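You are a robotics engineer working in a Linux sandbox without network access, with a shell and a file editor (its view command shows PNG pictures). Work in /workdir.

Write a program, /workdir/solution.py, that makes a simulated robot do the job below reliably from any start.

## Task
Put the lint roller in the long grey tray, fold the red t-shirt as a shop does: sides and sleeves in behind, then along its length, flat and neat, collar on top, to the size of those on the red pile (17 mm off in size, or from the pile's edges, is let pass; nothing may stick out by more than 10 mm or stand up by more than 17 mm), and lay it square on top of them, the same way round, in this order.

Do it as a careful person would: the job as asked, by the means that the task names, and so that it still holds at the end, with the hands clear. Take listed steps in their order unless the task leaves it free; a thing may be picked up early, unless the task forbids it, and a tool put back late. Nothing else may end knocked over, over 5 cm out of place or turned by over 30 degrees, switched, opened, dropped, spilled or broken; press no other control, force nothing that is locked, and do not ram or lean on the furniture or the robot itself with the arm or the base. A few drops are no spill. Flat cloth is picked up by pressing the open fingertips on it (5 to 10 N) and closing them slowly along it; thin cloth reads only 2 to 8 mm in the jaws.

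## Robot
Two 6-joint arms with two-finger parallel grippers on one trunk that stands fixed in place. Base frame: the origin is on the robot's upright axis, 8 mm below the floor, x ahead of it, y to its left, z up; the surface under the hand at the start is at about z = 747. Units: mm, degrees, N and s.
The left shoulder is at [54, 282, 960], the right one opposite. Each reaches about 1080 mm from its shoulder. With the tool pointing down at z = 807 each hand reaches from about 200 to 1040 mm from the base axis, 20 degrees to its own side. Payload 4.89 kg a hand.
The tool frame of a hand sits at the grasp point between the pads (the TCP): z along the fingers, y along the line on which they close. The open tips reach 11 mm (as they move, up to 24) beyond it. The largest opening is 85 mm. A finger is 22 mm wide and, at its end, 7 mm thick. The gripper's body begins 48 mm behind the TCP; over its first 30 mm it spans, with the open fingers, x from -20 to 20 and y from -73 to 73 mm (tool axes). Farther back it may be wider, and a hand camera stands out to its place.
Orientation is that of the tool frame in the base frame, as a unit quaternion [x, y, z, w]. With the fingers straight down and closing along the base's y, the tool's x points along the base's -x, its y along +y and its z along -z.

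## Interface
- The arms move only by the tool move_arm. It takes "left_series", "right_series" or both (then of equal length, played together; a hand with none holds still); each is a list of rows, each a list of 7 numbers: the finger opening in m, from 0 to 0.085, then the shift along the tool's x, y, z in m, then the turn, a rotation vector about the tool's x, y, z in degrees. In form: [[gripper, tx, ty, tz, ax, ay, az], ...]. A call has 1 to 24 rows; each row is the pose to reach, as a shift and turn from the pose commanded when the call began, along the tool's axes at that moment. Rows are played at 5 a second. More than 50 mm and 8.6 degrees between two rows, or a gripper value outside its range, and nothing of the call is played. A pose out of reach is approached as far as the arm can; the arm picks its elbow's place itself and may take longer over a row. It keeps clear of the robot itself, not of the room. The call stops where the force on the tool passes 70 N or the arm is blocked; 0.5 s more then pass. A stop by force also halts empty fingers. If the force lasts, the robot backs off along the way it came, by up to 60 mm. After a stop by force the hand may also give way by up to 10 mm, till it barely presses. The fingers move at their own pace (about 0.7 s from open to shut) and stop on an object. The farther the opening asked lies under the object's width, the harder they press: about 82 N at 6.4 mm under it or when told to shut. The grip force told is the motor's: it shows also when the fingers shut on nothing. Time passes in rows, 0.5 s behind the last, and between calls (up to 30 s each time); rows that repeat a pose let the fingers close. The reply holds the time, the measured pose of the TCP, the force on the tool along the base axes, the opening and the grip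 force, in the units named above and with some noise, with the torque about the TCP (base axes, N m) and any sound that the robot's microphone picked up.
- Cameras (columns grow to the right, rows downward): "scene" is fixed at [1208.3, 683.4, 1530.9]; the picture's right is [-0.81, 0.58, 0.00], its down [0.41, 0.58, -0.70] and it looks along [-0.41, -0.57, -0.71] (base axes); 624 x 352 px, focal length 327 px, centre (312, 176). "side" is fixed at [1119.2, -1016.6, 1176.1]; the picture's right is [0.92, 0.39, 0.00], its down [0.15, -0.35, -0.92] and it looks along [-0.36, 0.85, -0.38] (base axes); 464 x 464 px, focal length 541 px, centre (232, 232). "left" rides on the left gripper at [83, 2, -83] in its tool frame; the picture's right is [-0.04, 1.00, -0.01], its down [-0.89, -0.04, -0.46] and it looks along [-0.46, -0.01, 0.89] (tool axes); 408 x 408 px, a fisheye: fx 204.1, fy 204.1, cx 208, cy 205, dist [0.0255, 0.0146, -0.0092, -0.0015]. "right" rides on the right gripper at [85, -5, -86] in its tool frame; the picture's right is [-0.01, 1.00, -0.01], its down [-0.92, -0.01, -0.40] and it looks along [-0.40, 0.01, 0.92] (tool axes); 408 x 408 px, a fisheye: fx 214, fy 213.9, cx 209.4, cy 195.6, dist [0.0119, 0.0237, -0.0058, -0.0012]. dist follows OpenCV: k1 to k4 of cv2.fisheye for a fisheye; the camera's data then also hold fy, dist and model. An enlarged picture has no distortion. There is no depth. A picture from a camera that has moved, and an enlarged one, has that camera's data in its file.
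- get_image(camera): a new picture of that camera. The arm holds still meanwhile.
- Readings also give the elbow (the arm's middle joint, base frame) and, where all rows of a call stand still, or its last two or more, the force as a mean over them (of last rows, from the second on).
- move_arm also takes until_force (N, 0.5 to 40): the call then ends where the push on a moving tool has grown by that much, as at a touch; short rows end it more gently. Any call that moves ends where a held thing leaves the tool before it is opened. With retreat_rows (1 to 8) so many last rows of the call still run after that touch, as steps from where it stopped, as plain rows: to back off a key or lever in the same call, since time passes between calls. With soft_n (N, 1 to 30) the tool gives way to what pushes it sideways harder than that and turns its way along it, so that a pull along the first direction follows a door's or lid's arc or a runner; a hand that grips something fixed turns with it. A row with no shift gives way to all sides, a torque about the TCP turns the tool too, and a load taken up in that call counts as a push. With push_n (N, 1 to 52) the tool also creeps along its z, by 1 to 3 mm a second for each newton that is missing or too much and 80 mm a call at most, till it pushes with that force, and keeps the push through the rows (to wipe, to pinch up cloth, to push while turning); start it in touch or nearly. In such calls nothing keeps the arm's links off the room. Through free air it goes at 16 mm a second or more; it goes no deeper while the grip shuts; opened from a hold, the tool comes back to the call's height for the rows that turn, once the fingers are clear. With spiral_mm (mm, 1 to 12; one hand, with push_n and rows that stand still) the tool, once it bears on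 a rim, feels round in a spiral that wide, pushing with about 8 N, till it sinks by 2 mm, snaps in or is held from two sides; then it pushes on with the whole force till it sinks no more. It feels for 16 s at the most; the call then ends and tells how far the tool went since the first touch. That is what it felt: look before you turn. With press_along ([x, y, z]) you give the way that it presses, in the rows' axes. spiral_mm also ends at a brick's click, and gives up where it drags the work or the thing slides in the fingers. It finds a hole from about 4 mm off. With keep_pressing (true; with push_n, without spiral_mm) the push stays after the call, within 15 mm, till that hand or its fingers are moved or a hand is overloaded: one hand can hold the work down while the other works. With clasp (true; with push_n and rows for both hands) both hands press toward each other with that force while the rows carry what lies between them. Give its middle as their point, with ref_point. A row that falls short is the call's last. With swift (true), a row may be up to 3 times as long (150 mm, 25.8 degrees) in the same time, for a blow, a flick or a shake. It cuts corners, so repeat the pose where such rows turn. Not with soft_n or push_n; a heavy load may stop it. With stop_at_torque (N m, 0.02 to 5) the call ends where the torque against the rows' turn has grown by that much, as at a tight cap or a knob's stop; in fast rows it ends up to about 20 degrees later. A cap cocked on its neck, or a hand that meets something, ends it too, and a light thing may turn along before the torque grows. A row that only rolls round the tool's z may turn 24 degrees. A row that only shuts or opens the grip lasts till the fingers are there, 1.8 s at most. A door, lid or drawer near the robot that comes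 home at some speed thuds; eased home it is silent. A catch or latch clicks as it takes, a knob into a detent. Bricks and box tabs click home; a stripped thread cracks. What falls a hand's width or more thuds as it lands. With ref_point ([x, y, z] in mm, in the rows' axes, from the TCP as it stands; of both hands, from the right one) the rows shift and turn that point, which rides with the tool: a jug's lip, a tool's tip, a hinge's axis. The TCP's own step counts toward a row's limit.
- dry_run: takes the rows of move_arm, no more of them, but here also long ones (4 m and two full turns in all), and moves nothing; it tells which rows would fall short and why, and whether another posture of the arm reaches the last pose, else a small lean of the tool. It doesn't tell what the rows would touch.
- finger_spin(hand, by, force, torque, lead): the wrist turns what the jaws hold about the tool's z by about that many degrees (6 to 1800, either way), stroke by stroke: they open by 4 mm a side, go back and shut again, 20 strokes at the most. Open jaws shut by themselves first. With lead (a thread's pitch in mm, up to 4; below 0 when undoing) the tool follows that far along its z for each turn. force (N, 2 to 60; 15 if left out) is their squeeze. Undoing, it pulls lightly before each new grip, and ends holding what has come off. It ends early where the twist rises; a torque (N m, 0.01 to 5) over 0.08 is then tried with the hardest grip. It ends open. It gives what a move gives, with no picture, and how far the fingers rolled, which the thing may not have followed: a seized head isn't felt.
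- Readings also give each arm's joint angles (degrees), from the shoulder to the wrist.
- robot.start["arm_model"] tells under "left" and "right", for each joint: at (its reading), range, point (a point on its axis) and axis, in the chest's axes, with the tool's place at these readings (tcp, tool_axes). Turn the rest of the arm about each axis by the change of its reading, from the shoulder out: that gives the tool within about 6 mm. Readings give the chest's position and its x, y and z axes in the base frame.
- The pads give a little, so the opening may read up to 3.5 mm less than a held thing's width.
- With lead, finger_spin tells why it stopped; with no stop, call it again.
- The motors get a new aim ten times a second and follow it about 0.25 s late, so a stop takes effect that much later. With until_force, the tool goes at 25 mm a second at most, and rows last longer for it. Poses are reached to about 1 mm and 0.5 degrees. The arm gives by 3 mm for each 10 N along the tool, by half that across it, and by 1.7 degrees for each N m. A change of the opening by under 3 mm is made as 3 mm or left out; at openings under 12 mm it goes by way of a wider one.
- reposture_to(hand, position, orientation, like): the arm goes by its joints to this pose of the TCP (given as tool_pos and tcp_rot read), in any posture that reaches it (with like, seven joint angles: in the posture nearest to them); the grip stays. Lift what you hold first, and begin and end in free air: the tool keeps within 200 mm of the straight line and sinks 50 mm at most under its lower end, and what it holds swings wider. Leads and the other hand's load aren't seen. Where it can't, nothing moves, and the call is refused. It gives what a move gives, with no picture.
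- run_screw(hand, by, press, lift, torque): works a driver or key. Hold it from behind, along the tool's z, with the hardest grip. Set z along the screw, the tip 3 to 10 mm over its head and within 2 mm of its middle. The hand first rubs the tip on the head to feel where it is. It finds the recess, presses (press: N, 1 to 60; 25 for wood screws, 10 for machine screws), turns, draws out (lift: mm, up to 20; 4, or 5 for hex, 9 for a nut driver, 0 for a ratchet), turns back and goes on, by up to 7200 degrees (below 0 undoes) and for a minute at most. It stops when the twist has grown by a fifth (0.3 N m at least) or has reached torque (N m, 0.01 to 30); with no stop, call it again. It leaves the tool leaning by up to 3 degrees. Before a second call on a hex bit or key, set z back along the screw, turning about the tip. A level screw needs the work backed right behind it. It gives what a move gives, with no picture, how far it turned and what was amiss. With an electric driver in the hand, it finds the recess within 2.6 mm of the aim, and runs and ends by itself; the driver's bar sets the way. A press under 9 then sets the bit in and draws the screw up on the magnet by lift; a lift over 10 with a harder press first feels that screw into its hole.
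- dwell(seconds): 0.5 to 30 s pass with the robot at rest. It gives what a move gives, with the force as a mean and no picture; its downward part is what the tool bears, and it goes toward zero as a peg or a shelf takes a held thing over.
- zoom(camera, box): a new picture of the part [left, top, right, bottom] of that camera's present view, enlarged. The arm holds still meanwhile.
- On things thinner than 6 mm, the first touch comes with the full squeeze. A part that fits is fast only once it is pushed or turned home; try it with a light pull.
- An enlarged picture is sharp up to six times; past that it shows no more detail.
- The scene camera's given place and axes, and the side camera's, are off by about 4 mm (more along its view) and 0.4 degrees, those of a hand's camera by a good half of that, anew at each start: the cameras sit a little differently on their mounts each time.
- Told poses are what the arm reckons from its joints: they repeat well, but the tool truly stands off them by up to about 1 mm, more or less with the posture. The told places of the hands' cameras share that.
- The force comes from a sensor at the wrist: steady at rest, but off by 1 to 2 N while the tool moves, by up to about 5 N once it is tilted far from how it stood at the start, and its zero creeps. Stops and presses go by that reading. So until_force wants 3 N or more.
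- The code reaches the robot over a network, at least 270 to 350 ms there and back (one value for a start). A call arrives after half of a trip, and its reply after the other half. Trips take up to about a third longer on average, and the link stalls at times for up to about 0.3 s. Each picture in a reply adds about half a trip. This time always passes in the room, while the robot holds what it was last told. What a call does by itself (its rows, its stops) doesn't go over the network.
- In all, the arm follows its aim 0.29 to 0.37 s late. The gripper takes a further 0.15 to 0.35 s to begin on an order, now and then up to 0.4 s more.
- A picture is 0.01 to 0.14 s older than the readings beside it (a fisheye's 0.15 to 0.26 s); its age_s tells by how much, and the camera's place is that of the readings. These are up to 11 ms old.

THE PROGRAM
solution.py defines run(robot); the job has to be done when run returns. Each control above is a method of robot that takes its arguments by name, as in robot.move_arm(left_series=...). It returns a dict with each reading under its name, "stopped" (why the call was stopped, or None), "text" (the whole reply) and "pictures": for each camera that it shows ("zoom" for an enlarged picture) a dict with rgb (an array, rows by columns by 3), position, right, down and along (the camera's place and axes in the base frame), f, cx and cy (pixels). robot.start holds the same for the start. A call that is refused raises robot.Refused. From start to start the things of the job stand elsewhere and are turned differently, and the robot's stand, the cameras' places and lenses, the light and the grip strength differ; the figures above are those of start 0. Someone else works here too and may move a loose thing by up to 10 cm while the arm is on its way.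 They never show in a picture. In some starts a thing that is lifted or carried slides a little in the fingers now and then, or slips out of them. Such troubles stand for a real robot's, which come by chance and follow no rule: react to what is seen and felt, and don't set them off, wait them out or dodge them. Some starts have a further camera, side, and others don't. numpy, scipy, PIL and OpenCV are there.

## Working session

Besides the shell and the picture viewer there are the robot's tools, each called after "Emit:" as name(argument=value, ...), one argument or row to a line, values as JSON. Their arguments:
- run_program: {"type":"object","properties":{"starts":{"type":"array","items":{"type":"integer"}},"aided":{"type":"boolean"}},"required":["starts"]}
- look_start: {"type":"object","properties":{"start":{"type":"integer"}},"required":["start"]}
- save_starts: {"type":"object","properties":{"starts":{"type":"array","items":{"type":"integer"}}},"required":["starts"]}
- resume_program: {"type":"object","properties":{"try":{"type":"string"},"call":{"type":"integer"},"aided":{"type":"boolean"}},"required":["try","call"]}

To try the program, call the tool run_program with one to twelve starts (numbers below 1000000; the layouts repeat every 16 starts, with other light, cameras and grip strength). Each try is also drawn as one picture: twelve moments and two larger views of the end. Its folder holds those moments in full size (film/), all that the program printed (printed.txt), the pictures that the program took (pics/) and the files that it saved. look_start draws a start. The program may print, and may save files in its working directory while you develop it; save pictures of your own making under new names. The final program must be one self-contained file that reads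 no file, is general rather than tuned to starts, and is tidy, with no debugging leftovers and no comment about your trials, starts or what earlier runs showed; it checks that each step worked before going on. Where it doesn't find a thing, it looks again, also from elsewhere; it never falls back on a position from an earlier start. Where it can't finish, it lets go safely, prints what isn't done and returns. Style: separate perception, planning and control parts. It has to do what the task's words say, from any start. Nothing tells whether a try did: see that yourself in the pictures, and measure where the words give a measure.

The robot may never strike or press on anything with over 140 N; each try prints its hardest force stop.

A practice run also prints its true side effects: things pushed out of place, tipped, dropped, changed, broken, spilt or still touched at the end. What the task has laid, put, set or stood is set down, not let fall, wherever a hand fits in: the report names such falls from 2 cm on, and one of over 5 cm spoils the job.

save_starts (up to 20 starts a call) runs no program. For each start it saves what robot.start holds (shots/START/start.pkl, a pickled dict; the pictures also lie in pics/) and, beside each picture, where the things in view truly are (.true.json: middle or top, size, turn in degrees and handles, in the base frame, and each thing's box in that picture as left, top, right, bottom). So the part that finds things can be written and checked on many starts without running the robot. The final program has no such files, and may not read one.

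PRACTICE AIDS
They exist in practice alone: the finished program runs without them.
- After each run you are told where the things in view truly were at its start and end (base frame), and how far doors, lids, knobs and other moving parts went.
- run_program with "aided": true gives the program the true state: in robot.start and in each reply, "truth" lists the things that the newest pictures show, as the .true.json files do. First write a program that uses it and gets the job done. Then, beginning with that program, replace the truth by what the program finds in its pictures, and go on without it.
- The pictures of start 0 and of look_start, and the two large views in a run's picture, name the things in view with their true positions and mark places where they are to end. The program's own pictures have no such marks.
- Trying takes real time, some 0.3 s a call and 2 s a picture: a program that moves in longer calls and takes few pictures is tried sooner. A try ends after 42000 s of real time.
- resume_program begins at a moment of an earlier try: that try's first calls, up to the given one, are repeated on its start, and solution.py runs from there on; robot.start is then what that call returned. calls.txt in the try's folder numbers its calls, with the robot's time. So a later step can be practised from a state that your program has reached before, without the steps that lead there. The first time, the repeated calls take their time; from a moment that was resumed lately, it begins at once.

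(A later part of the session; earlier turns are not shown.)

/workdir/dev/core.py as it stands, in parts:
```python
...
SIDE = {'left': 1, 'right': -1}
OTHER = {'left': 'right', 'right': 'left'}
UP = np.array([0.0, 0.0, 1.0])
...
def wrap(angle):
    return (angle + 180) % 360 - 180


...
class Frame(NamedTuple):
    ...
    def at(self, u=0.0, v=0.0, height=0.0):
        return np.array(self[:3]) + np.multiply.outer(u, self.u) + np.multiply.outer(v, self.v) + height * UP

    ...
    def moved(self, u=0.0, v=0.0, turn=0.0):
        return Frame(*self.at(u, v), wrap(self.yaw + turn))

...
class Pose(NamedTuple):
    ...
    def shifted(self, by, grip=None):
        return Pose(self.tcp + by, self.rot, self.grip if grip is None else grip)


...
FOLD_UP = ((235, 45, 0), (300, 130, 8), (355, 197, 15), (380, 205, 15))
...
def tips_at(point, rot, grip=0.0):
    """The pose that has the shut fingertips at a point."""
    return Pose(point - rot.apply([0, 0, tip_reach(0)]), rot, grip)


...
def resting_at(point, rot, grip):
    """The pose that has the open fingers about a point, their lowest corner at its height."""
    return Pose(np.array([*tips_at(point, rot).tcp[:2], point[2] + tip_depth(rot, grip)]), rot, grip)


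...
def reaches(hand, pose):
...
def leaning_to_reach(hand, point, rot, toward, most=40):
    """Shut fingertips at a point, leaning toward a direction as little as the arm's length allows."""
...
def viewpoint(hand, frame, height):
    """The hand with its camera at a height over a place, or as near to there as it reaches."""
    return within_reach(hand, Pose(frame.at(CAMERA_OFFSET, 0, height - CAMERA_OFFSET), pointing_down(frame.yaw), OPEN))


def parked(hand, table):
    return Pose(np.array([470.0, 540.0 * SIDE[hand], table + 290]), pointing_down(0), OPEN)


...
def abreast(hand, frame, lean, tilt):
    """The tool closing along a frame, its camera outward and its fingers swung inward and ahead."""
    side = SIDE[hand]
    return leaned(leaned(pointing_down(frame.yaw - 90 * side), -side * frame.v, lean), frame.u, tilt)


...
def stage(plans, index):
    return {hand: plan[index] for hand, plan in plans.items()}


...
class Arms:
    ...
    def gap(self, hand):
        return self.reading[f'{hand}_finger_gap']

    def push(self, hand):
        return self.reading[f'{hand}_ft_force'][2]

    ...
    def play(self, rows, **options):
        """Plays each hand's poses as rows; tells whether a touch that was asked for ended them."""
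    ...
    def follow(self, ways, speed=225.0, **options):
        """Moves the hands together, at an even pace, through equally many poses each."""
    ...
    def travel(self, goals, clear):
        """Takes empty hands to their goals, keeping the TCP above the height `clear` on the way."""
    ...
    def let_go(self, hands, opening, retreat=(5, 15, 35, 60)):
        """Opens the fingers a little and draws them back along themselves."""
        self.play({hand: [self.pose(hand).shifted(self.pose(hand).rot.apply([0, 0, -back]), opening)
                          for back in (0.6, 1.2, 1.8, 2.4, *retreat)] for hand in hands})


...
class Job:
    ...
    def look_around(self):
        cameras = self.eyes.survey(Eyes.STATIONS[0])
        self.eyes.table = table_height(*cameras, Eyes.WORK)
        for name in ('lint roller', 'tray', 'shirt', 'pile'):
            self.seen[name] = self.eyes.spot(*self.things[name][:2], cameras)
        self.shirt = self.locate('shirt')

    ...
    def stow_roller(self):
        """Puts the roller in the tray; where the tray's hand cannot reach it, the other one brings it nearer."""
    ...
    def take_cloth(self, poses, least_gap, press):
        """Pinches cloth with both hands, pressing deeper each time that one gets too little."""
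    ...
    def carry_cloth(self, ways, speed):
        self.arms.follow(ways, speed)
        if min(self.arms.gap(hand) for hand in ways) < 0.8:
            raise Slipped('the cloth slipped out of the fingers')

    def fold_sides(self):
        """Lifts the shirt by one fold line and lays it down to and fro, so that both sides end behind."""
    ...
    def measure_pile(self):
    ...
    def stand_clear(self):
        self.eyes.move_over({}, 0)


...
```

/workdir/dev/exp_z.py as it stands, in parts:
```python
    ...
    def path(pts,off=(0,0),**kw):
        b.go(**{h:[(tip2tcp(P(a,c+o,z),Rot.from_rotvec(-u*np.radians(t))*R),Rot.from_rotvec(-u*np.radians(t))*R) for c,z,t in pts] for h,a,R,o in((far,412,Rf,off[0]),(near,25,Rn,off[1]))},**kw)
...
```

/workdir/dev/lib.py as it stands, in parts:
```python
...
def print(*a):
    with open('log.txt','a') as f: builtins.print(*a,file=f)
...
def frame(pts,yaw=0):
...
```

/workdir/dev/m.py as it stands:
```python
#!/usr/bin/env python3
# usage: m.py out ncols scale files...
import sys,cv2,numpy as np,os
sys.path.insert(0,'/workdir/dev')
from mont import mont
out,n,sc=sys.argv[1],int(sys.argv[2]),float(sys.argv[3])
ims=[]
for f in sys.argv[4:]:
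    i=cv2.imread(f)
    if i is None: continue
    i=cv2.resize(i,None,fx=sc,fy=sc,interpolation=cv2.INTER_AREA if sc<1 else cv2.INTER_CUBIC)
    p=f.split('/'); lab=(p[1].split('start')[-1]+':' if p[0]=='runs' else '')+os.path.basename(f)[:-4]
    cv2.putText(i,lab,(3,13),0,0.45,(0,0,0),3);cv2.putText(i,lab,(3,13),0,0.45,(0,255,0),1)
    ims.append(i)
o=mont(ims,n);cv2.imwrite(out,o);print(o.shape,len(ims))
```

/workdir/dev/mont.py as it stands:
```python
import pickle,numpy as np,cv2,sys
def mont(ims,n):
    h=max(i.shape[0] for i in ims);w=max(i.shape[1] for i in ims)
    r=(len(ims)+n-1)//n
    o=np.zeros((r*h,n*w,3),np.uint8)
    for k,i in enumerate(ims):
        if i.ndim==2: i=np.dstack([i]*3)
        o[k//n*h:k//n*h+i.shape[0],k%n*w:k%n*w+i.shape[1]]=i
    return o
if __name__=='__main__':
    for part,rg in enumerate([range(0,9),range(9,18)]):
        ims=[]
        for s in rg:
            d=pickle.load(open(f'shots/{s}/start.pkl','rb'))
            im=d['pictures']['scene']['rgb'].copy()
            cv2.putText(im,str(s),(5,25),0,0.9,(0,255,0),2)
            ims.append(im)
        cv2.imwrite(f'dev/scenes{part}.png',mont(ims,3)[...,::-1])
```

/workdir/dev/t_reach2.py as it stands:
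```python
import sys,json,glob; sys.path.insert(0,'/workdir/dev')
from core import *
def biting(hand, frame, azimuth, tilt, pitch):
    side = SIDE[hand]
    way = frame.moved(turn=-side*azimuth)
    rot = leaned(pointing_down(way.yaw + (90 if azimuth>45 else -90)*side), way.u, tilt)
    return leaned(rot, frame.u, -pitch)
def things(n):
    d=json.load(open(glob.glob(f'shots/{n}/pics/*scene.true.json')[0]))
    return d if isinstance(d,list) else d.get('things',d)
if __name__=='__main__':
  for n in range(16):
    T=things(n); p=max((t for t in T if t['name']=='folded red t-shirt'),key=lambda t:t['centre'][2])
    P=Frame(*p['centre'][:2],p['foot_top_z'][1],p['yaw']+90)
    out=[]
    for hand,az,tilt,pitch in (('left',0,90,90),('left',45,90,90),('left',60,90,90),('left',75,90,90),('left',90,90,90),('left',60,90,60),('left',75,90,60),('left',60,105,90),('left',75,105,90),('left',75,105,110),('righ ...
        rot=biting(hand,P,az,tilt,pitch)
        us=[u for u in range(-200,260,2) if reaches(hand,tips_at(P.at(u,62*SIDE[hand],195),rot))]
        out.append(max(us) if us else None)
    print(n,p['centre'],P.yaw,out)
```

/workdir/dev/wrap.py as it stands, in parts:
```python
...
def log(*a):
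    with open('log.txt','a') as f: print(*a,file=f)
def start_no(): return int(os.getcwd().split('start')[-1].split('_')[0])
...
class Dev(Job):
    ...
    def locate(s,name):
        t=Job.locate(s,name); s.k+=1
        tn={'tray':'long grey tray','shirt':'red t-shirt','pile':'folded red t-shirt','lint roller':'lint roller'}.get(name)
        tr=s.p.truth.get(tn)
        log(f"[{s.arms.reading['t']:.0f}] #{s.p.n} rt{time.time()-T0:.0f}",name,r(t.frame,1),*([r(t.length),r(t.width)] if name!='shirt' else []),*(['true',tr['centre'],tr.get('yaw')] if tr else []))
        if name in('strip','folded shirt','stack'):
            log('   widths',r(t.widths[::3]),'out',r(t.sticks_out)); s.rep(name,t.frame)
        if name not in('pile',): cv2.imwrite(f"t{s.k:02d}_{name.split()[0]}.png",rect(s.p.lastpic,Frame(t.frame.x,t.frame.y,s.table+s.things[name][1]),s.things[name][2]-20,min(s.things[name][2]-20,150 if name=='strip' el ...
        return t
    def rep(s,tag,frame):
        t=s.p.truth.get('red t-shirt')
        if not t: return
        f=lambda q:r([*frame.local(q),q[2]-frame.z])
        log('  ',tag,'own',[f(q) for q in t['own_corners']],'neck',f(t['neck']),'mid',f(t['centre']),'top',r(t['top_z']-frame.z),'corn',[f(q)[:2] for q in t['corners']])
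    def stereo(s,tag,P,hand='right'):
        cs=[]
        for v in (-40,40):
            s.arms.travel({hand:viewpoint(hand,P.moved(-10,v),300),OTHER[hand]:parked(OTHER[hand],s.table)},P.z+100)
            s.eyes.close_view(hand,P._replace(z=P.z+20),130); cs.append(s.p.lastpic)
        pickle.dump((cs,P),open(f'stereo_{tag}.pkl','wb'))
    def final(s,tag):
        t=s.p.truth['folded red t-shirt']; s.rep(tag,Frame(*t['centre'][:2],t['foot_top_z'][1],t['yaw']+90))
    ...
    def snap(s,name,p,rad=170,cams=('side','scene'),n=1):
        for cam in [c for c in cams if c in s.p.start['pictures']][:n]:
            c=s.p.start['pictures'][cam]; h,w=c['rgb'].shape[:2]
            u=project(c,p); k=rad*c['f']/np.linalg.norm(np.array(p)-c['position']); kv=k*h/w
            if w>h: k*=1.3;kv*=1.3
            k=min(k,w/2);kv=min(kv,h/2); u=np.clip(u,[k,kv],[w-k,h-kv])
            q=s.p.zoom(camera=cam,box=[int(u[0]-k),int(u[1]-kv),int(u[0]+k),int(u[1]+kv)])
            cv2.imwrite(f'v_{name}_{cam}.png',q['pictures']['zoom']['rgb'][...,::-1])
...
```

View /workdir/dev/b.png

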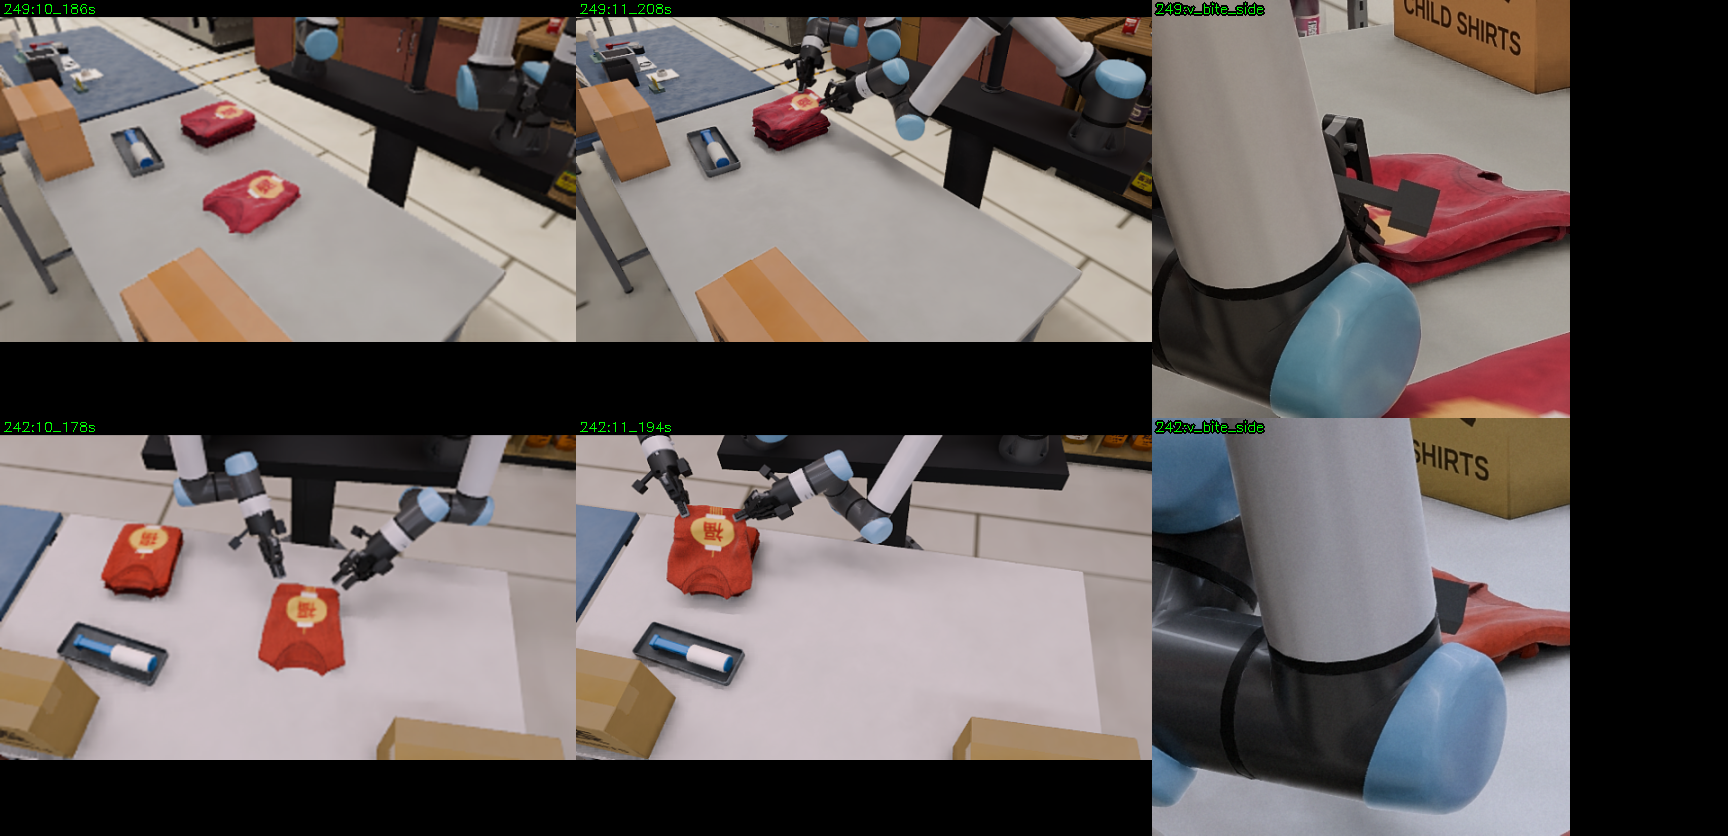

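```bash
cd /workdir
python3 - <<'E'
s=open('dev/wrap.py').read()
a="s.arms.travel({hand:viewpoint(hand,P.moved(-10,v),300)},P.z+100)"
assert a in s
s=s.replace(a,"s.arms.travel({hand:viewpoint(hand,P.moved(-10,v),300),OTHER[hand]:parked(OTHER[hand],s.table)},P.z+100)")
open('dev/wrap.py','w').write(s)
E
cat > solution.py <<'E'
import sys; sys.path.insert(0,'/workdir/dev')
from wrap import *
from t_reach2 import biting
# waist v, twist ; second grip
VAR={240:(34,0,'F'),242:(34,12,'F'),245:(44,15,'F'),253:(34,12,'S'),247:(34,0,'S'),248:(44,15,'S'),
     252:(44,15,'F'),254:(34,12,'F'),244:(34,0,'S'),246:(44,15,'S'),249:(34,0,'F'),251:(34,12,'S')}
@guarded
def run(robot):
    N=start_no(); w,twist,grip=var=VAR[N]; log('VAR',var)
    j=Dev(robot); A=j.arms; j.look_around(); j.stow_roller(); log('table felt',j.table)
    j.measure_pile(); pile=j.pile; P=pile.frame
    j.fold_sides(); j.pile=pile
    near=lambda K:'left' if K.y>0 else 'right'
    hem=j.strip.frame._replace(z=j.table+2).moved(-j.strip.length/2)
    k=(208-37.5)/183
    def W(steps):
        return {h:[leaning_to_reach(h,hem.at(u,s*w,z),abreast(h,hem,20+twist,t),hem.u) for u,z,t in steps] for h,s in SIDE.items()}
    j.take_cloth({h:resting_at(hem.at(208,s*w,1),abreast(h,hem,20,0),75) for h,s in SIDE.items()},3,1)
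    j.carry_cloth(W([(u,z*k,t) for u,z,t in FOLD_UP]),150); j.snap('up',hem.at(380,0,100),170); j.rep('up',hem.moved(380))
    j.carry_cloth(W([(305,192*k,15),(240,165*k,15),(178,105*k,20),(148,48*k,32),(135,17,40)]),130); log(' gaps',[A.gap(h) for h in SIDE])
    A.let_go(SIDE,30); j.seen['folded shirt']=j.strip.frame; j.packet=j.locate('folded shirt'); K=j.packet.frame
    j.stereo('k',K,near(K))
    plans={}; ahead={}; slide=25 if grip=='F' else 45
    for h,s in SIDE.items():
        if grip=='S':
            def way(F,steps):
                out=[]
                for u,z,tau,ph in steps:
                    u0=u
                    while not reaches(h,p:=tips_at(F.at(u,40*s,z),biting(h,F,75,tau,ph))):
                        if ph>25: ph-=3
                        else: u-=2
                    out.append(p)
                    if u!=u0: log('   clipped',h,u0,u,z,tau,ph)
                return out
            ahead[h]=K.moved(turn=-s*75).u; p=80; t0=100
            plans[h]=(resting_at(K.at(38-j.packet.length/2,40*s,.5),biting(h,K,75,52,0),55),
                way(K,((-70,50,62,10),(-40,105,75,p*.6),(10,165,85,p*.9),(40,205,88,p),(40,P.z-K.z+220,88,p))),way(P,((t0+25,215,88,p),)),
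                way(P,((t0+22,184,88,p),(t0,164,88,p),(t0/2,151,88,p),(8,127,88,p*.9),(-36,84,80,p*.6),(-65,40,72,p*.3),(-76,12,64,3))))
        else:
            def way(F,steps):
                out=[]
                for u,z,t in steps:
                    u0=u
                    while not reaches(h,p:=tips_at(F.at(u,34*s,z),abreast(h,F,32,t))):
                        if t<78: t+=2
                        else: u-=2
                    out.append(p)
                    if u!=u0: log('   clipped',h,u0,u,z,t)
                return out
            ahead[h]=K.u
            plans[h]=(resting_at(K.at(32-j.packet.length/2,34*s,.5),abreast(h,K,24,42),55),
                way(K,((-75,50,42),(-42,108,45),(10,168,50),(40,210,55),(40,P.z-K.z+228,60))),way(P,((102,225,60),)),
                way(P,((98,192,60),(74,172,60),(38,158,58),(5,133,54),(-42,88,48),(-72,42,43),(-82,15,40))))
    st=stage(plans,0); j.stand_clear()
    A.travel({h:p.shifted(45*UP-slide*ahead[h]) for h,p in st.items()},j.table+150)
    A.follow({h:[p.shifted(12*UP-slide*ahead[h]),p.shifted(-slide*ahead[h]),p] for h,p in st.items()},60)
    A.play({h:[p.shifted(k*ahead[h],0) for k in (.5,1,1.5)] for h,p in st.items()})
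    log(' bite',[A.gap(h) for h in SIDE],[A.push(h) for h in SIDE]); j.snap('bite',K.at(-50,0,20),150)
    j.carry_cloth(stage(plans,1),150); j.carry_cloth(stage(plans,2),180)
    j.snap('hang',P.at(60,0,110),220); j.rep('hang',P)
    j.carry_cloth(stage(plans,3),120); log(' gaps',[A.gap(h) for h in SIDE])
    j.snap('down',P.at(0,0,10),170); j.rep('down',P)
    A.let_go(SIDE,30,(5,15,35,60) if grip=='F' else (5,15,35,55,75)); A.travel({'left':parked('left',j.table)},j.table+170)
    j.seen['stack']=P; j.locate('stack'); j.final('END'); j.stereo('p',P); j.snap('end',P.at(),150)
E
python3 -c "
import sys; sys.path.insert(0,'dev'); import solution"
```

```text
(no output)
```

Emit:
run_program(
  starts=[240,242,244,245,246,247,248,249,251,252,253,254],
  aided=true,
)

```text
start 240: the program ran to its end; ended at 278 s after 128 calls; force stops 0; side effects: none; picture: runs/016_start240/film.png
truly, at the start (base frame, mm): lint roller middle [896.0, 390.0, 771.0], turned -151.0 degrees; roller tray top [903.0, -479.0, 751.0], turned -93.0 degrees; red t-shirt middle [781.0, -27.0, 750.0], its own corners (two of the hem, then the upper outer ends) [[545.0, 134.0, 749.0], [554.0, -199.0, 750.0], [902.0, -276.0, 750.0], [889.0, 229.0, 750.0]], the middle of its top edge [984.0, -21.0, 749.0], 100% lying open; folded red t-shirt middle [673.0, -428.0, 799.0], turned -92.0 degrees; folded red t-shirt middle [672.0, -429.0, 778.0], turned -91.0 degrees; folded red t-shirt middle [678.0, -437.0, 757.0], turned -94.0 degrees
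truly, at the end (base frame, mm): lint roller middle [903.0, -485.0, 774.0], turned 177.0 degrees; roller tray top [903.0, -479.0, 751.0], turned -93.0 degrees; red t-shirt middle [663.0, -431.0, 822.0], its own corners (two of the hem, then the upper outer ends) [[751.0, -431.0, 817.0], [751.0, -436.0, 813.0], [717.0, -424.0, 819.0], [703.0, -498.0, 823.0]], the middle of its top edge [782.0, -429.0, 817.0], 25% lying open; folded red t-shirt middle [670.0, -429.0, 799.0], turned -92.0 degrees; folded red t-shirt middle [669.0, -430.0, 778.0], turned -91.0 degrees; folded red t-shirt middle [675.0, -437.0, 757.0], turned -93.0 degrees; long grey tray middle [903.0, -479.0, 760.0], turned -93.0 degrees

start 242: the program ran to its end; ended at 206 s after 94 calls; force stops 0; side effects: none; picture: runs/016_start242/film.png
truly, at the start (base frame, mm): lint roller middle [849.0, 359.0, 757.0], turned 35.0 degrees; roller tray top [836.0, -448.0, 740.0], turned -103.0 degrees; red t-shirt middle [733.0, -27.0, 738.0], its own corners (two of the hem, then the upper outer ends) [[503.0, 142.0, 738.0], [500.0, -191.0, 738.0], [845.0, -281.0, 739.0], [850.0, 224.0, 739.0]], the middle of its top edge [936.0, -29.0, 737.0], 100% lying open; folded red t-shirt middle [559.0, -439.0, 788.0], turned -92.0 degrees; folded red t-shirt middle [561.0, -436.0, 767.0], turned -91.0 degrees; folded red t-shirt middle [567.0, -444.0, 746.0], turned -93.0 degrees; long grey tray middle [836.0, -448.0, 748.0], turned -103.0 degrees
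truly, at the end (base frame, mm): lint roller middle [837.0, -443.0, 761.0], turned -13.0 degrees; roller tray top [837.0, -448.0, 740.0], turned -103.0 degrees; red t-shirt middle [554.0, -440.0, 813.0], its own corners (two of the hem, then the upper outer ends) [[646.0, -438.0, 811.0], [645.0, -440.0, 809.0], [597.0, -377.0, 808.0], [595.0, -510.0, 814.0]], the middle of its top edge [667.0, -447.0, 800.0], 25% lying open; folded red t-shirt middle [556.0, -437.0, 788.0], turned -92.0 degrees; folded red t-shirt middle [558.0, -435.0, 767.0], turned -91.0 degrees; folded red t-shirt middle [564.0, -442.0, 746.0], turned -93.0 degrees; long grey tray middle [837.0, -448.0, 748.0], turned -103.0 degrees
EXC

start 244: the program ran to its end; ended at 227 s after 108 calls; force stops 0; side effects: none; picture: runs/016_start244/film.png
truly, at the start (base frame, mm): lint roller middle [738.0, 365.0, 757.0], turned 130.0 degrees; roller tray top [848.0, -448.0, 739.0], turned -102.0 degrees; red t-shirt middle [759.0, -25.0, 738.0], its own corners (two of the hem, then the upper outer ends) [[535.0, 152.0, 737.0], [519.0, -180.0, 738.0], [861.0, -282.0, 738.0], [885.0, 222.0, 738.0]], the middle of its top edge [961.0, -34.0, 737.0], 100% lying open; folded red t-shirt middle [589.0, -410.0, 787.0], turned -100.0 degrees; folded red t-shirt middle [587.0, -412.0, 766.0], turned -99.0 degrees; folded red t-shirt middle [592.0, -420.0, 745.0], turned -102.0 degrees; long grey tray middle [848.0, -448.0, 748.0], turned -102.0 degrees
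truly, at the end (base frame, mm): lint roller middle [850.0, -449.0, 761.0], turned -14.0 degrees; roller tray top [848.0, -448.0, 739.0], turned -102.0 degrees; red t-shirt middle [571.0, -410.0, 811.0], its own corners (two of the hem, then the upper outer ends) [[657.0, -405.0, 799.0], [658.0, -460.0, 802.0], [646.0, -379.0, 808.0], [601.0, -481.0, 815.0]], the middle of its top edge [684.0, -413.0, 799.0], 25% lying open; folded red t-shirt middle [614.0, -439.0, 787.0], turned -109.0 degrees; folded red t-shirt middle [608.0, -447.0, 766.0], turned -106.0 degrees; folded red t-shirt middle [612.0, -453.0, 745.0], turned -109.0 degrees; long grey tray middle [848.0, -448.0, 748.0], turned -102.0 degrees; child shirts carton middle [991.0, -612.0, 834.0], turned -98.0 degrees

start 245: the program ran to its end; ended at 185 s after 81 calls; force stops 0; side effects: tee pile is still touched; child tee is still touched; picture: runs/016_start245/film.png
truly, at the start (base frame, mm): lint roller middle [746.0, 235.0, 751.0], turned -117.0 degrees; roller tray top [874.0, -539.0, 734.0], turned -101.0 degrees; red t-shirt middle [773.0, -73.0, 733.0], its own corners (two of the hem, then the upper outer ends) [[543.0, 96.0, 732.0], [539.0, -237.0, 733.0], [885.0, -326.0, 733.0], [890.0, 179.0, 733.0]], the middle of its top edge [975.0, -75.0, 732.0], 100% lying open; folded red t-shirt middle [614.0, -380.0, 782.0], turned -94.0 degrees; folded red t-shirt middle [616.0, -379.0, 761.0], turned -93.0 degrees; folded red t-shirt middle [619.0, -387.0, 740.0], turned -95.0 degrees; long grey tray middle [874.0, -539.0, 742.0], turned -101.0 degrees
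truly, at the end (base frame, mm): lint roller middle [871.0, -543.0, 755.0], turned 169.0 degrees; roller tray top [874.0, -539.0, 734.0], turned -101.0 degrees; red t-shirt middle [752.0, 19.0, 746.0], its own corners (two of the hem, then the upper outer ends) [[833.0, 51.0, 740.0], [846.0, 10.0, 743.0], [801.0, 49.0, 748.0], [784.0, -58.0, 744.0]], the middle of its top edge [869.0, 11.0, 732.0], 27% lying open; folded red t-shirt middle [614.0, -380.0, 780.0], turned -94.0 degrees; folded red t-shirt middle [616.0, -379.0, 761.0], turned -93.0 degrees; folded red t-shirt middle [619.0, -387.0, 740.0], turned -95.0 degrees
EXC

start 246: the program ran to its end; ended at 223 s after 105 calls; force stops 0; side effects: none; picture: runs/016_start246/film.png
truly, at the start (base frame, mm): lint roller middle [723.0, 353.0, 754.0], turned -93.0 degrees; roller tray top [872.0, -389.0, 737.0], turned -68.0 degrees; red t-shirt middle [752.0, 50.0, 737.0], its own corners (two of the hem, then the upper outer ends) [[513.0, 192.0, 735.0], [539.0, -139.0, 735.0], [853.0, -97.0, 748.0], [852.0, 304.0, 736.0]], the middle of its top edge [956.0, 57.0, 735.0], 96% lying open; folded red t-shirt middle [646.0, -310.0, 785.0], turned -93.0 degrees; folded red t-shirt middle [644.0, -312.0, 764.0], turned -91.0 degrees; folded red t-shirt middle [650.0, -320.0, 743.0], turned -94.0 degrees; long grey tray middle [872.0, -389.0, 745.0], turned -68.0 degrees
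truly, at the end (base frame, mm): lint roller middle [872.0, -393.0, 758.0], turned -158.0 degrees; roller tray top [872.0, -389.0, 737.0], turned -68.0 degrees; red t-shirt middle [627.0, -310.0, 812.0], its own corners (two of the hem, then the upper outer ends) [[676.0, -290.0, 797.0], [693.0, -307.0, 808.0], [666.0, -255.0, 801.0], [688.0, -376.0, 810.0]], the middle of its top edge [753.0, -303.0, 797.0], 26% lying open; folded red t-shirt middle [646.0, -310.0, 785.0], turned -93.0 degrees; folded red t-shirt middle [644.0, -312.0, 764.0], turned -91.0 degrees; folded red t-shirt middle [650.0, -320.0, 743.0], turned -94.0 degrees; long grey tray middle [872.0, -389.0, 745.0], turned -68.0 degrees; child shirts carton middle [1064.0, -483.0, 836.0], turned -83.0 degrees

start 247: the program ran to its end; ended at 272 s after 131 calls; force stops 0; side effects: none; picture: runs/016_start247/film.png
truly, at the start (base frame, mm): lint roller middle [811.0, 335.0, 767.0], turned -106.0 degrees; roller tray top [861.0, -494.0, 748.0], turned -82.0 degrees; red t-shirt middle [769.0, -40.0, 747.0], its own corners (two of the hem, then the upper outer ends) [[532.0, 118.0, 746.0], [543.0, -215.0, 747.0], [893.0, -288.0, 747.0], [875.0, 216.0, 747.0]], the middle of its top edge [972.0, -33.0, 746.0], 100% lying open; folded red t-shirt middle [640.0, -398.0, 797.0], turned -94.0 degrees; folded red t-shirt middle [639.0, -399.0, 775.0], turned -92.0 degrees; folded red t-shirt middle [644.0, -407.0, 755.0], turned -95.0 degrees; long grey tray middle [861.0, -494.0, 757.0], turned -82.0 degrees
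truly, at the end (base frame, mm): lint roller middle [860.0, -494.0, 770.0], turned -171.0 degrees; roller tray top [861.0, -494.0, 748.0], turned -82.0 degrees; red t-shirt middle [619.0, -398.0, 823.0], its own corners (two of the hem, then the upper outer ends) [[736.0, -371.0, 809.0], [717.0, -425.0, 819.0], [657.0, -330.0, 824.0], [634.0, -468.0, 825.0]], the middle of its top edge [733.0, -414.0, 813.0], 25% lying open; folded red t-shirt middle [640.0, -398.0, 797.0], turned -94.0 degrees; folded red t-shirt middle [639.0, -399.0, 775.0], turned -92.0 degrees; folded red t-shirt middle [644.0, -407.0, 755.0], turned -95.0 degrees; long grey tray middle [861.0, -494.0, 757.0], turned -82.0 degrees; child shirts carton middle [1023.0, -617.0, 845.0], turned -93.0 degrees

start 248: the program ran to its end; ended at 231 s after 108 calls; force stops 0; side effects: none; picture: runs/016_start248/film.png
truly, at the start (base frame, mm): lint roller middle [711.0, 377.0, 765.0], turned -70.0 degrees; roller tray top [940.0, -331.0, 748.0], turned -83.0 degrees; red t-shirt middle [769.0, 39.0, 747.0], its own corners (two of the hem, then the upper outer ends) [[516.0, 172.0, 746.0], [567.0, -158.0, 747.0], [923.0, -187.0, 746.0], [865.0, 287.0, 745.0]], the middle of its top edge [958.0, 65.0, 762.0], 100% lying open; folded red t-shirt middle [685.0, -410.0, 796.0], turned -93.0 degrees; folded red t-shirt middle [684.0, -416.0, 775.0], turned -92.0 degrees; folded red t-shirt middle [690.0, -424.0, 754.0], turned -95.0 degrees
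truly, at the end (base frame, mm): lint roller middle [937.0, -339.0, 769.0], turned -174.0 degrees; roller tray top [939.0, -331.0, 748.0], turned -84.0 degrees; red t-shirt middle [678.0, -407.0, 825.0], its own corners (two of the hem, then the upper outer ends) [[763.0, -410.0, 810.0], [745.0, -431.0, 814.0], [730.0, -348.0, 830.0], [747.0, -467.0, 815.0]], the middle of its top edge [800.0, -407.0, 808.0], 27% lying open; folded red t-shirt middle [685.0, -410.0, 796.0], turned -93.0 degrees; folded red t-shirt middle [684.0, -416.0, 775.0], turned -92.0 degrees; folded red t-shirt middle [690.0, -424.0, 754.0], turned -95.0 degrees; long grey tray middle [939.0, -331.0, 757.0], turned -84.0 degrees; child shirts carton middle [1124.0, -473.0, 839.0], turned -89.0 degrees

start 249: the program ran to its end; ended at 233 s after 106 calls; force stops 0; side effects: none; picture: runs/016_start249/film.png
truly, at the start (base frame, mm): lint roller middle [704.0, 385.0, 760.0], turned 137.0 degrees; roller tray top [847.0, -425.0, 742.0], turned -103.0 degrees; red t-shirt middle [766.0, -12.0, 742.0], its own corners (two of the hem, then the upper outer ends) [[719.0, 66.0, 757.0], [524.0, -167.0, 743.0], [869.0, -264.0, 741.0], [877.0, 241.0, 741.0]], the middle of its top edge [961.0, -13.0, 740.0], 94% lying open; folded red t-shirt middle [583.0, -360.0, 790.0], turned -93.0 degrees; folded red t-shirt middle [584.0, -358.0, 769.0], turned -91.0 degrees; folded red t-shirt middle [589.0, -365.0, 748.0], turned -94.0 degrees; long grey tray middle [847.0, -425.0, 751.0], turned -103.0 degrees
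truly, at the end (base frame, mm): lint roller middle [849.0, -414.0, 764.0], turned -13.0 degrees; roller tray top [848.0, -425.0, 742.0], turned -103.0 degrees; red t-shirt middle [570.0, -352.0, 813.0], its own corners (two of the hem, then the upper outer ends) [[680.0, -340.0, 809.0], [676.0, -379.0, 811.0], [592.0, -281.0, 813.0], [612.0, -407.0, 812.0]], the middle of its top edge [678.0, -360.0, 815.0], 25% lying open; folded red t-shirt middle [579.0, -361.0, 790.0], turned -93.0 degrees; folded red t-shirt middle [584.0, -358.0, 769.0], turned -92.0 degrees; folded red t-shirt middle [589.0, -366.0, 748.0], turned -94.0 degrees; long grey tray middle [848.0, -425.0, 751.0], turned -103.0 degrees

start 251: the program ran to its end; ended at 231 s after 107 calls; force stops 0; side effects: none; picture: runs/016_start251/film.png
truly, at the start (base frame, mm): lint roller middle [897.0, 307.0, 763.0], turned -114.0 degrees; roller tray top [939.0, -487.0, 746.0], turned -108.0 degrees; red t-shirt middle [789.0, -55.0, 744.0], its own corners (two of the hem, then the upper outer ends) [[550.0, 101.0, 744.0], [565.0, -231.0, 744.0], [915.0, -302.0, 745.0], [892.0, 202.0, 745.0]], the middle of its top edge [992.0, -46.0, 744.0], 100% lying open; folded red t-shirt middle [659.0, -476.0, 794.0], turned -99.0 degrees; folded red t-shirt middle [658.0, -481.0, 773.0], turned -97.0 degrees; folded red t-shirt middle [663.0, -489.0, 752.0], turned -100.0 degrees
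truly, at the end (base frame, mm): lint roller middle [933.0, -489.0, 767.0], turned 162.0 degrees; roller tray top [939.0, -487.0, 746.0], turned -109.0 degrees; red t-shirt middle [638.0, -467.0, 820.0], its own corners (two of the hem, then the upper outer ends) [[699.0, -447.0, 806.0], [734.0, -506.0, 809.0], [675.0, -411.0, 828.0], [675.0, -528.0, 819.0]], the middle of its top edge [746.0, -466.0, 806.0], 25% lying open; folded red t-shirt middle [659.0, -475.0, 794.0], turned -99.0 degrees; folded red t-shirt middle [657.0, -480.0, 773.0], turned -98.0 degrees; folded red t-shirt middle [662.0, -489.0, 752.0], turned -101.0 degrees; long grey tray middle [939.0, -487.0, 754.0], turned -109.0 degrees; child shirts carton middle [1096.0, -603.0, 839.0], turned -91.0 degrees

start 252: the program ran to its end; ended at 229 s after 109 calls; force stops 0; side effects: none; picture: runs/016_start252/film.png
truly, at the start (base frame, mm): lint roller middle [671.0, 373.0, 765.0], turned 26.0 degrees; roller tray top [898.0, -414.0, 747.0], turned -110.0 degrees; red t-shirt middle [763.0, 28.0, 746.0], its own corners (two of the hem, then the upper outer ends) [[518.0, 169.0, 745.0], [552.0, -163.0, 745.0], [910.0, -200.0, 745.0], [860.0, 280.0, 745.0]], the middle of its top edge [952.0, 61.0, 745.0], 100% lying open; folded red t-shirt middle [648.0, -343.0, 795.0], turned -95.0 degrees; folded red t-shirt middle [646.0, -347.0, 774.0], turned -94.0 degrees; folded red t-shirt middle [652.0, -355.0, 753.0], turned -96.0 degrees; long grey tray middle [898.0, -414.0, 755.0], turned -110.0 degrees
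truly, at the end (base frame, mm): lint roller middle [899.0, -409.0, 768.0], turned -20.0 degrees; roller tray top [898.0, -414.0, 747.0], turned -110.0 degrees; red t-shirt middle [628.0, -344.0, 819.0], its own corners (two of the hem, then the upper outer ends) [[719.0, -322.0, 815.0], [740.0, -362.0, 816.0], [649.0, -292.0, 818.0], [685.0, -349.0, 814.0]], the middle of its top edge [737.0, -371.0, 819.0], 25% lying open; folded red t-shirt middle [646.0, -343.0, 795.0], turned -94.0 degrees; folded red t-shirt middle [645.0, -346.0, 774.0], turned -93.0 degrees; folded red t-shirt middle [650.0, -354.0, 753.0], turned -96.0 degrees; long grey tray middle [898.0, -414.0, 755.0], turned -110.0 degrees; child shirts carton middle [1073.0, -520.0, 847.0], turned -92.0 degrees

start 253: the program ran to its end; ended at 289 s after 128 calls; force stops 0; side effects: tee pile was pushed out of place; picture: runs/016_start253/film.png
truly, at the start (base frame, mm): lint roller middle [689.0, 454.0, 768.0], turned -66.0 degrees; roller tray top [880.0, -363.0, 751.0], turned -114.0 degrees; red t-shirt middle [765.0, 54.0, 749.0], its own corners (two of the hem, then the upper outer ends) [[520.0, 200.0, 749.0], [549.0, -132.0, 749.0], [902.0, -187.0, 750.0], [858.0, 315.0, 750.0]], the middle of its top edge [967.0, 72.0, 748.0], 100% lying open; folded red t-shirt middle [627.0, -375.0, 799.0], turned -91.0 degrees; folded red t-shirt middle [626.0, -376.0, 778.0], turned -90.0 degrees; folded red t-shirt middle [632.0, -384.0, 757.0], turned -92.0 degrees
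truly, at the end (base frame, mm): lint roller middle [877.0, -366.0, 772.0], turned 156.0 degrees; roller tray top [880.0, -363.0, 751.0], turned -114.0 degrees; red t-shirt middle [609.0, -376.0, 825.0], its own corners (two of the hem, then the upper outer ends) [[692.0, -365.0, 815.0], [707.0, -379.0, 818.0], [657.0, -322.0, 823.0], [651.0, -443.0, 824.0]], the middle of its top edge [720.0, -372.0, 812.0], 23% lying open; folded red t-shirt middle [617.0, -385.0, 799.0], turned -93.0 degrees; folded red t-shirt middle [652.0, -423.0, 778.0], turned -76.0 degrees; folded red t-shirt middle [661.0, -426.0, 757.0], turned -79.0 degrees; long grey tray middle [880.0, -363.0, 759.0], turned -114.0 degrees; child shirts carton middle [1071.0, -480.0, 847.0], turned -100.0 degrees

start 254: the program ran to its end; ended at 226 s after 106 calls; force stops 0; side effects: none; picture: runs/016_start254/film.png
truly, at the start (base frame, mm): lint roller middle [796.0, 436.0, 772.0], turned -153.0 degrees; roller tray top [856.0, -381.0, 753.0], turned -86.0 degrees; red t-shirt middle [793.0, 48.0, 752.0], its own corners (two of the hem, then the upper outer ends) [[560.0, 213.0, 751.0], [562.0, -120.0, 752.0], [909.0, -203.0, 752.0], [905.0, 301.0, 752.0]], the middle of its top edge [995.0, 50.0, 751.0], 100% lying open; folded red t-shirt middle [626.0, -388.0, 801.0], turned -94.0 degrees; folded red t-shirt middle [626.0, -388.0, 780.0], turned -93.0 degrees; folded red t-shirt middle [630.0, -395.0, 759.0], turned -96.0 degrees; long grey tray middle [856.0, -381.0, 762.0], turned -86.0 degrees
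truly, at the end (base frame, mm): lint roller middle [852.0, -386.0, 776.0], turned -177.0 degrees; roller tray top [856.0, -382.0, 753.0], turned -86.0 degrees; red t-shirt middle [619.0, -388.0, 830.0], its own corners (two of the hem, then the upper outer ends) [[718.0, -396.0, 820.0], [690.0, -370.0, 818.0], [677.0, -347.0, 835.0], [646.0, -454.0, 823.0]], the middle of its top edge [729.0, -389.0, 817.0], 25% lying open; folded red t-shirt middle [626.0, -388.0, 801.0], turned -94.0 degrees; folded red t-shirt middle [626.0, -388.0, 780.0], turned -93.0 degrees; folded red t-shirt middle [630.0, -395.0, 759.0], turned -96.0 degrees; long grey tray middle [856.0, -382.0, 762.0], turned -86.0 degrees; child shirts carton middle [1072.0, -521.0, 846.0], turned -95.0 degrees
```

```bash
cd /workdir; python3 dev/d.py 016 | sed 's/ corn.*//' | grep -v clipped; for s in 242 245; do echo == $s; grep -A1 'solution.py' runs/016_start$s/log.txt | tail -n 1 | cut -c1-120; tail -n 1 runs/016_start$s/moves.txt | cut -c1-420; done; python3 - <<'E'
import glob,pickle,sys
for s in (244,253):
  last=None
  for f in sorted(glob.glob(f'runs/016_start{s}/c*.pkl')):
    c,t=pickle.load(open(f,'rb')); p=t.get('folded red t-shirt',{}).get('centre')
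    if p!=last: print(f,p)
    last=p
E
```

```text
== 240 (34,0,'F') g2.8/2.1
 strip L443 [177,171,169] neck v2 top21 g7.7/6.3
 folde L235 [172,165,165,166,167,168,171,170] hem[61,14][66,-17] neck[108,-1] top44 bite [7.3,5.6]
 stack L226 [165,159,160,165,167,169,170,170] hem[81,1][81,-4] neck[112,4] top31
== 242 (34,12,'F') g4.1/2.7
 strip L439 [168,169,165] neck v1 top21 g7.7/8.0
 folde L232 [160,156,161,163,166,164,165,162] hem[71,13][61,2] neck[107,-5] top38 bite [6.8,6.5]
  !core.FellShort: a hand fell short of its way
== 244 (34,0,'S')
  !dry right hand would fall short: row 16 (row 16: the arm would meet the other arm; short by 16.0 mm and 1.0 degrees; another posture of the arm reache g3.2/3.5
 strip L428 [172,167,158] neck v6 top23 g7.7/6.7
 folde L219 [162,157,156,161,168,166,167] hem[78,19][83,-13] neck[103,6] top45
 stack L249 [152,162,174,183,191,197,200,199] hem[30,46][48,-6] neck[58,47] top32
== 245 (44,15,'F') g3.5/3.5
 strip L436 [180,182,172] neck v7 top21 g7.7/8.0
  !core.Trouble: the arm was stopped: stopped in row 13 (right hand): the arm was blocked (forearm on something outside); the commanded pose is now the m
== 246 (44,15,'S') g3.3/3.0
 strip L433 [162,167,158] neck v1 top21 g6.7/5.9
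 folde L226 [162,154,153,157,161,159,159,161] hem[50,-2][50,-6] neck[103,1] top42 bite [6.3,7.0]
 stack L242 [156,168,167,166,168,172,173,174] hem[29,22][47,5] neck[106,13] top37
== 247 (34,0,'S') g4.0/3.2
 strip L432 [165,162,155] neck v3 top24 g8.0/7.6
 folde L223 [158,157,160,161,164,168,175] hem[94,36][88,-17] neck[98,-6] top45
 stack L225 [164,167,164,164,169,172,175] hem[94,34][79,-22] neck[94,-9] top39
== 248 (44,15,'S') g2.9/3.2
 strip L440 [173,172,167] neck v9 top23 g5.9/6.5
 folde L237 [170,162,166,170,174,173,173,169] hem[61,-14][61,-16] neck[109,6] top41
 stack L249 [153,171,173,174,181,185,185,183] hem[78,4][61,-18] neck[115,9] top38
== 249 (34,0,'F') g3.2/3.6
 strip L433 [180,167,163] neck v3 top25 g6.8/7.9
 folde L218 [158,156,160,164,165,168,169] hem[85,26][87,-24] neck[99,-2] top39 bite [6.1,7.6]
 stack L223 [166,170,172,179,180,182,184] hem[100,26][98,-13] neck[99,6] top29
== 251 (34,12,'S') g3.5/3.2
 strip L430 [175,172,166] neck v-1 top22 g8.3/7.2
 folde L220 [163,163,166,170,178,182,183] hem[86,43][91,-12] neck[101,-16] top40
 stack L225 [162,170,174,183,186,193,198] hem[35,34][79,-19] neck[85,22] top43
== 252 (44,15,'F') g3.8/3.5
 strip L424 [170,163,156] neck v-14 top25 g7.7/8.0
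 folde L217 [164,159,160,172,177,181,169] hem[60,34][89,-14] neck[97,-32] top42 bite [7.7,8.8]
 stack L231 [168,167,171,175,179,184,184,185] hem[71,26][95,-12] neck[93,-22] top36
== 253 (34,12,'S') g3.5/3.2
 strip L433 [176,171,165] neck v2 top20 g8.1/6.7
 folde L215 [156,154,152,157,163,168,170] hem[65,23][86,0] neck[99,2] top38 bite [6.1,7.2]
 stack L238 [165,168,219,221,219,217,213,208] hem[74,24][90,11] neck[102,18] top36
== 254 (34,12,'F') g4.1/3.7
 strip L435 [170,170,165] neck v11 top24 g8.1/7.0
 folde L228 [164,159,158,163,165,165,169,170] hem[84,11][54,14] neck[106,11] top41 bite [6.7,6.3]
 stack L231 [162,161,161,167,169,173,176,179] hem[92,-2][63,22] neck[103,6] top42
== 242
    A.let_go(SIDE,30,(5,15,35,60) if grip=='F' else (5,15,35,55,75)); A.travel({'left':parked('left',j.table)},j.table+1
94 [206] rt1420 l:[432.0, -358.4, 867.5] g29.9 F[-0.3, 1.4, -3.2] r:[438.4, -508.0, 857.3] g30.4 F[-2.6, 0.2, 0.3]  ['right hand out of reach, approached as far as the arm can: row 8 (row 8: joint 6 at its end (1 is at the shoulder); short by 17.0 mm and 0.0 degrees)']
== 245
    j.carry_cloth(W([(305,192*k,15),(240,165*k,15),(178,105*k,20),(148,48*k,32),(135,17,40)]),130); log(' gaps',[A.gap(h
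81 [185] rt1087 l:[671.6, 80.1, 770.6] g6.7 F[-1.0, -0.8, 0.2] r:[671.1, -33.7, 771.8] g6.7 F[0.8, 1.2, 0.0] stopped in row 13 (right hand): the arm was blocked (forearm on something outside); the commanded pose is now the measured one 
runs/016_start244/c002_left_left.pkl [589.0, -410.0, 787.0]
runs/016_start244/c091_side_zoom.pkl [605.0, -402.0, 785.0]
runs/016_start244/c094_side_zoom.pkl [617.0, -435.0, 787.0]
runs/016_start244/c100_right_right.pkl [614.0, -439.0, 787.0]
runs/016_start253/c002_left_left.pkl [627.0, -375.0, 799.0]
runs/016_start253/c072_right_right.pkl [628.0, -375.0, 799.0]
runs/016_start253/c099_left_left.pkl [618.0, -384.0, 799.0]
runs/016_start253/c120_right_right.pkl [617.0, -385.0, 799.0]
```

```bash
cd /workdir; python3 dev/st.py 8 runs/016_start{240,246,247,248,249,251,252,254}/stereo_p.pkl
```

```text
(no output)
```

View /workdir/dev/a.png

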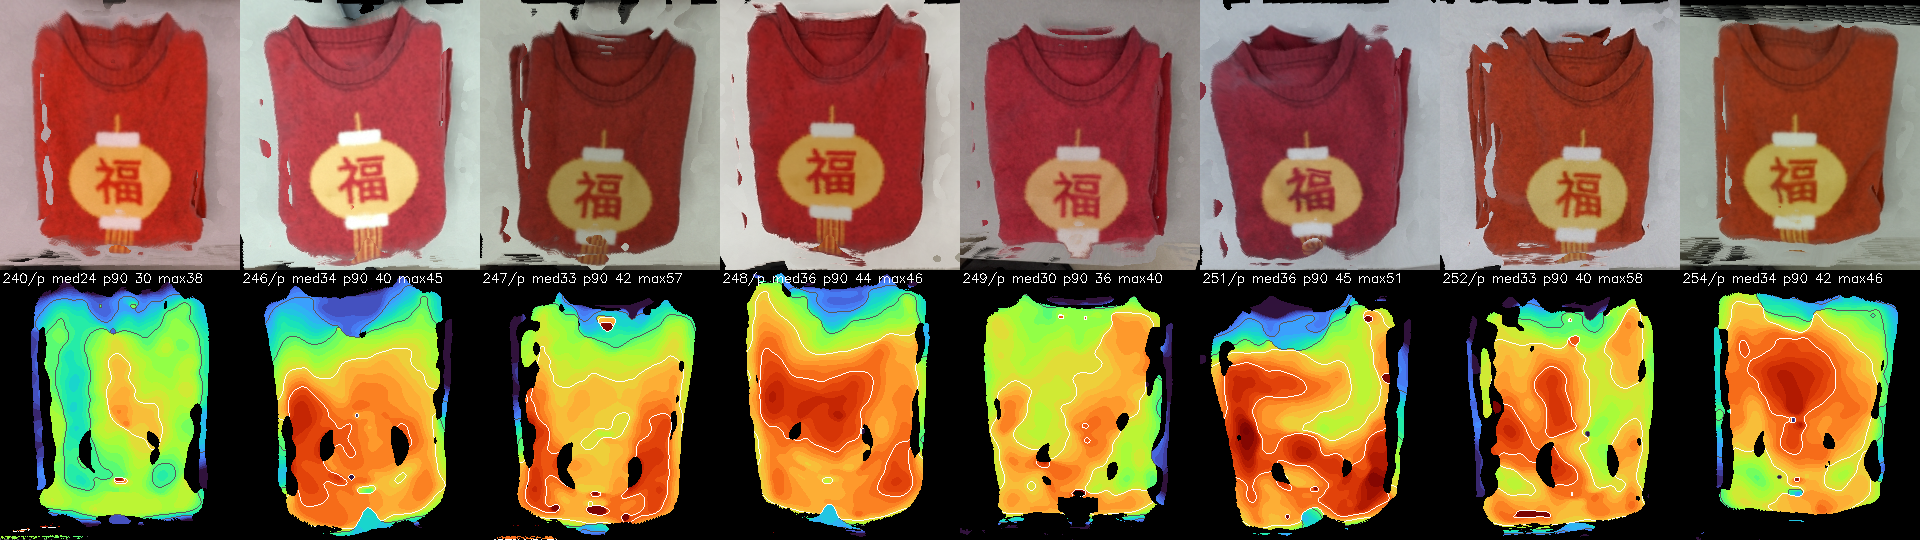

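```bash
cd /workdir; python3 dev/m.py dev/b.png 12 0.52 runs/016_*/t*_strip.png;  python3 dev/m.py dev/a.png 6 0.8 runs/016_*/t*_folded.png; python3 - <<'E'
import cv2,numpy as np
a,b=cv2.imread('dev/a.png'),cv2.imread('dev/b.png'); w=max(a.shape[1],b.shape[1])
cv2.imwrite('dev/b.png',np.vstack([np.pad(x,((0,0),(0,w-x.shape[1]),(0,0))) for x in (b,a)]))
E
```

```text
(281, 1872, 3) 12
(464, 1392, 3) 11
```

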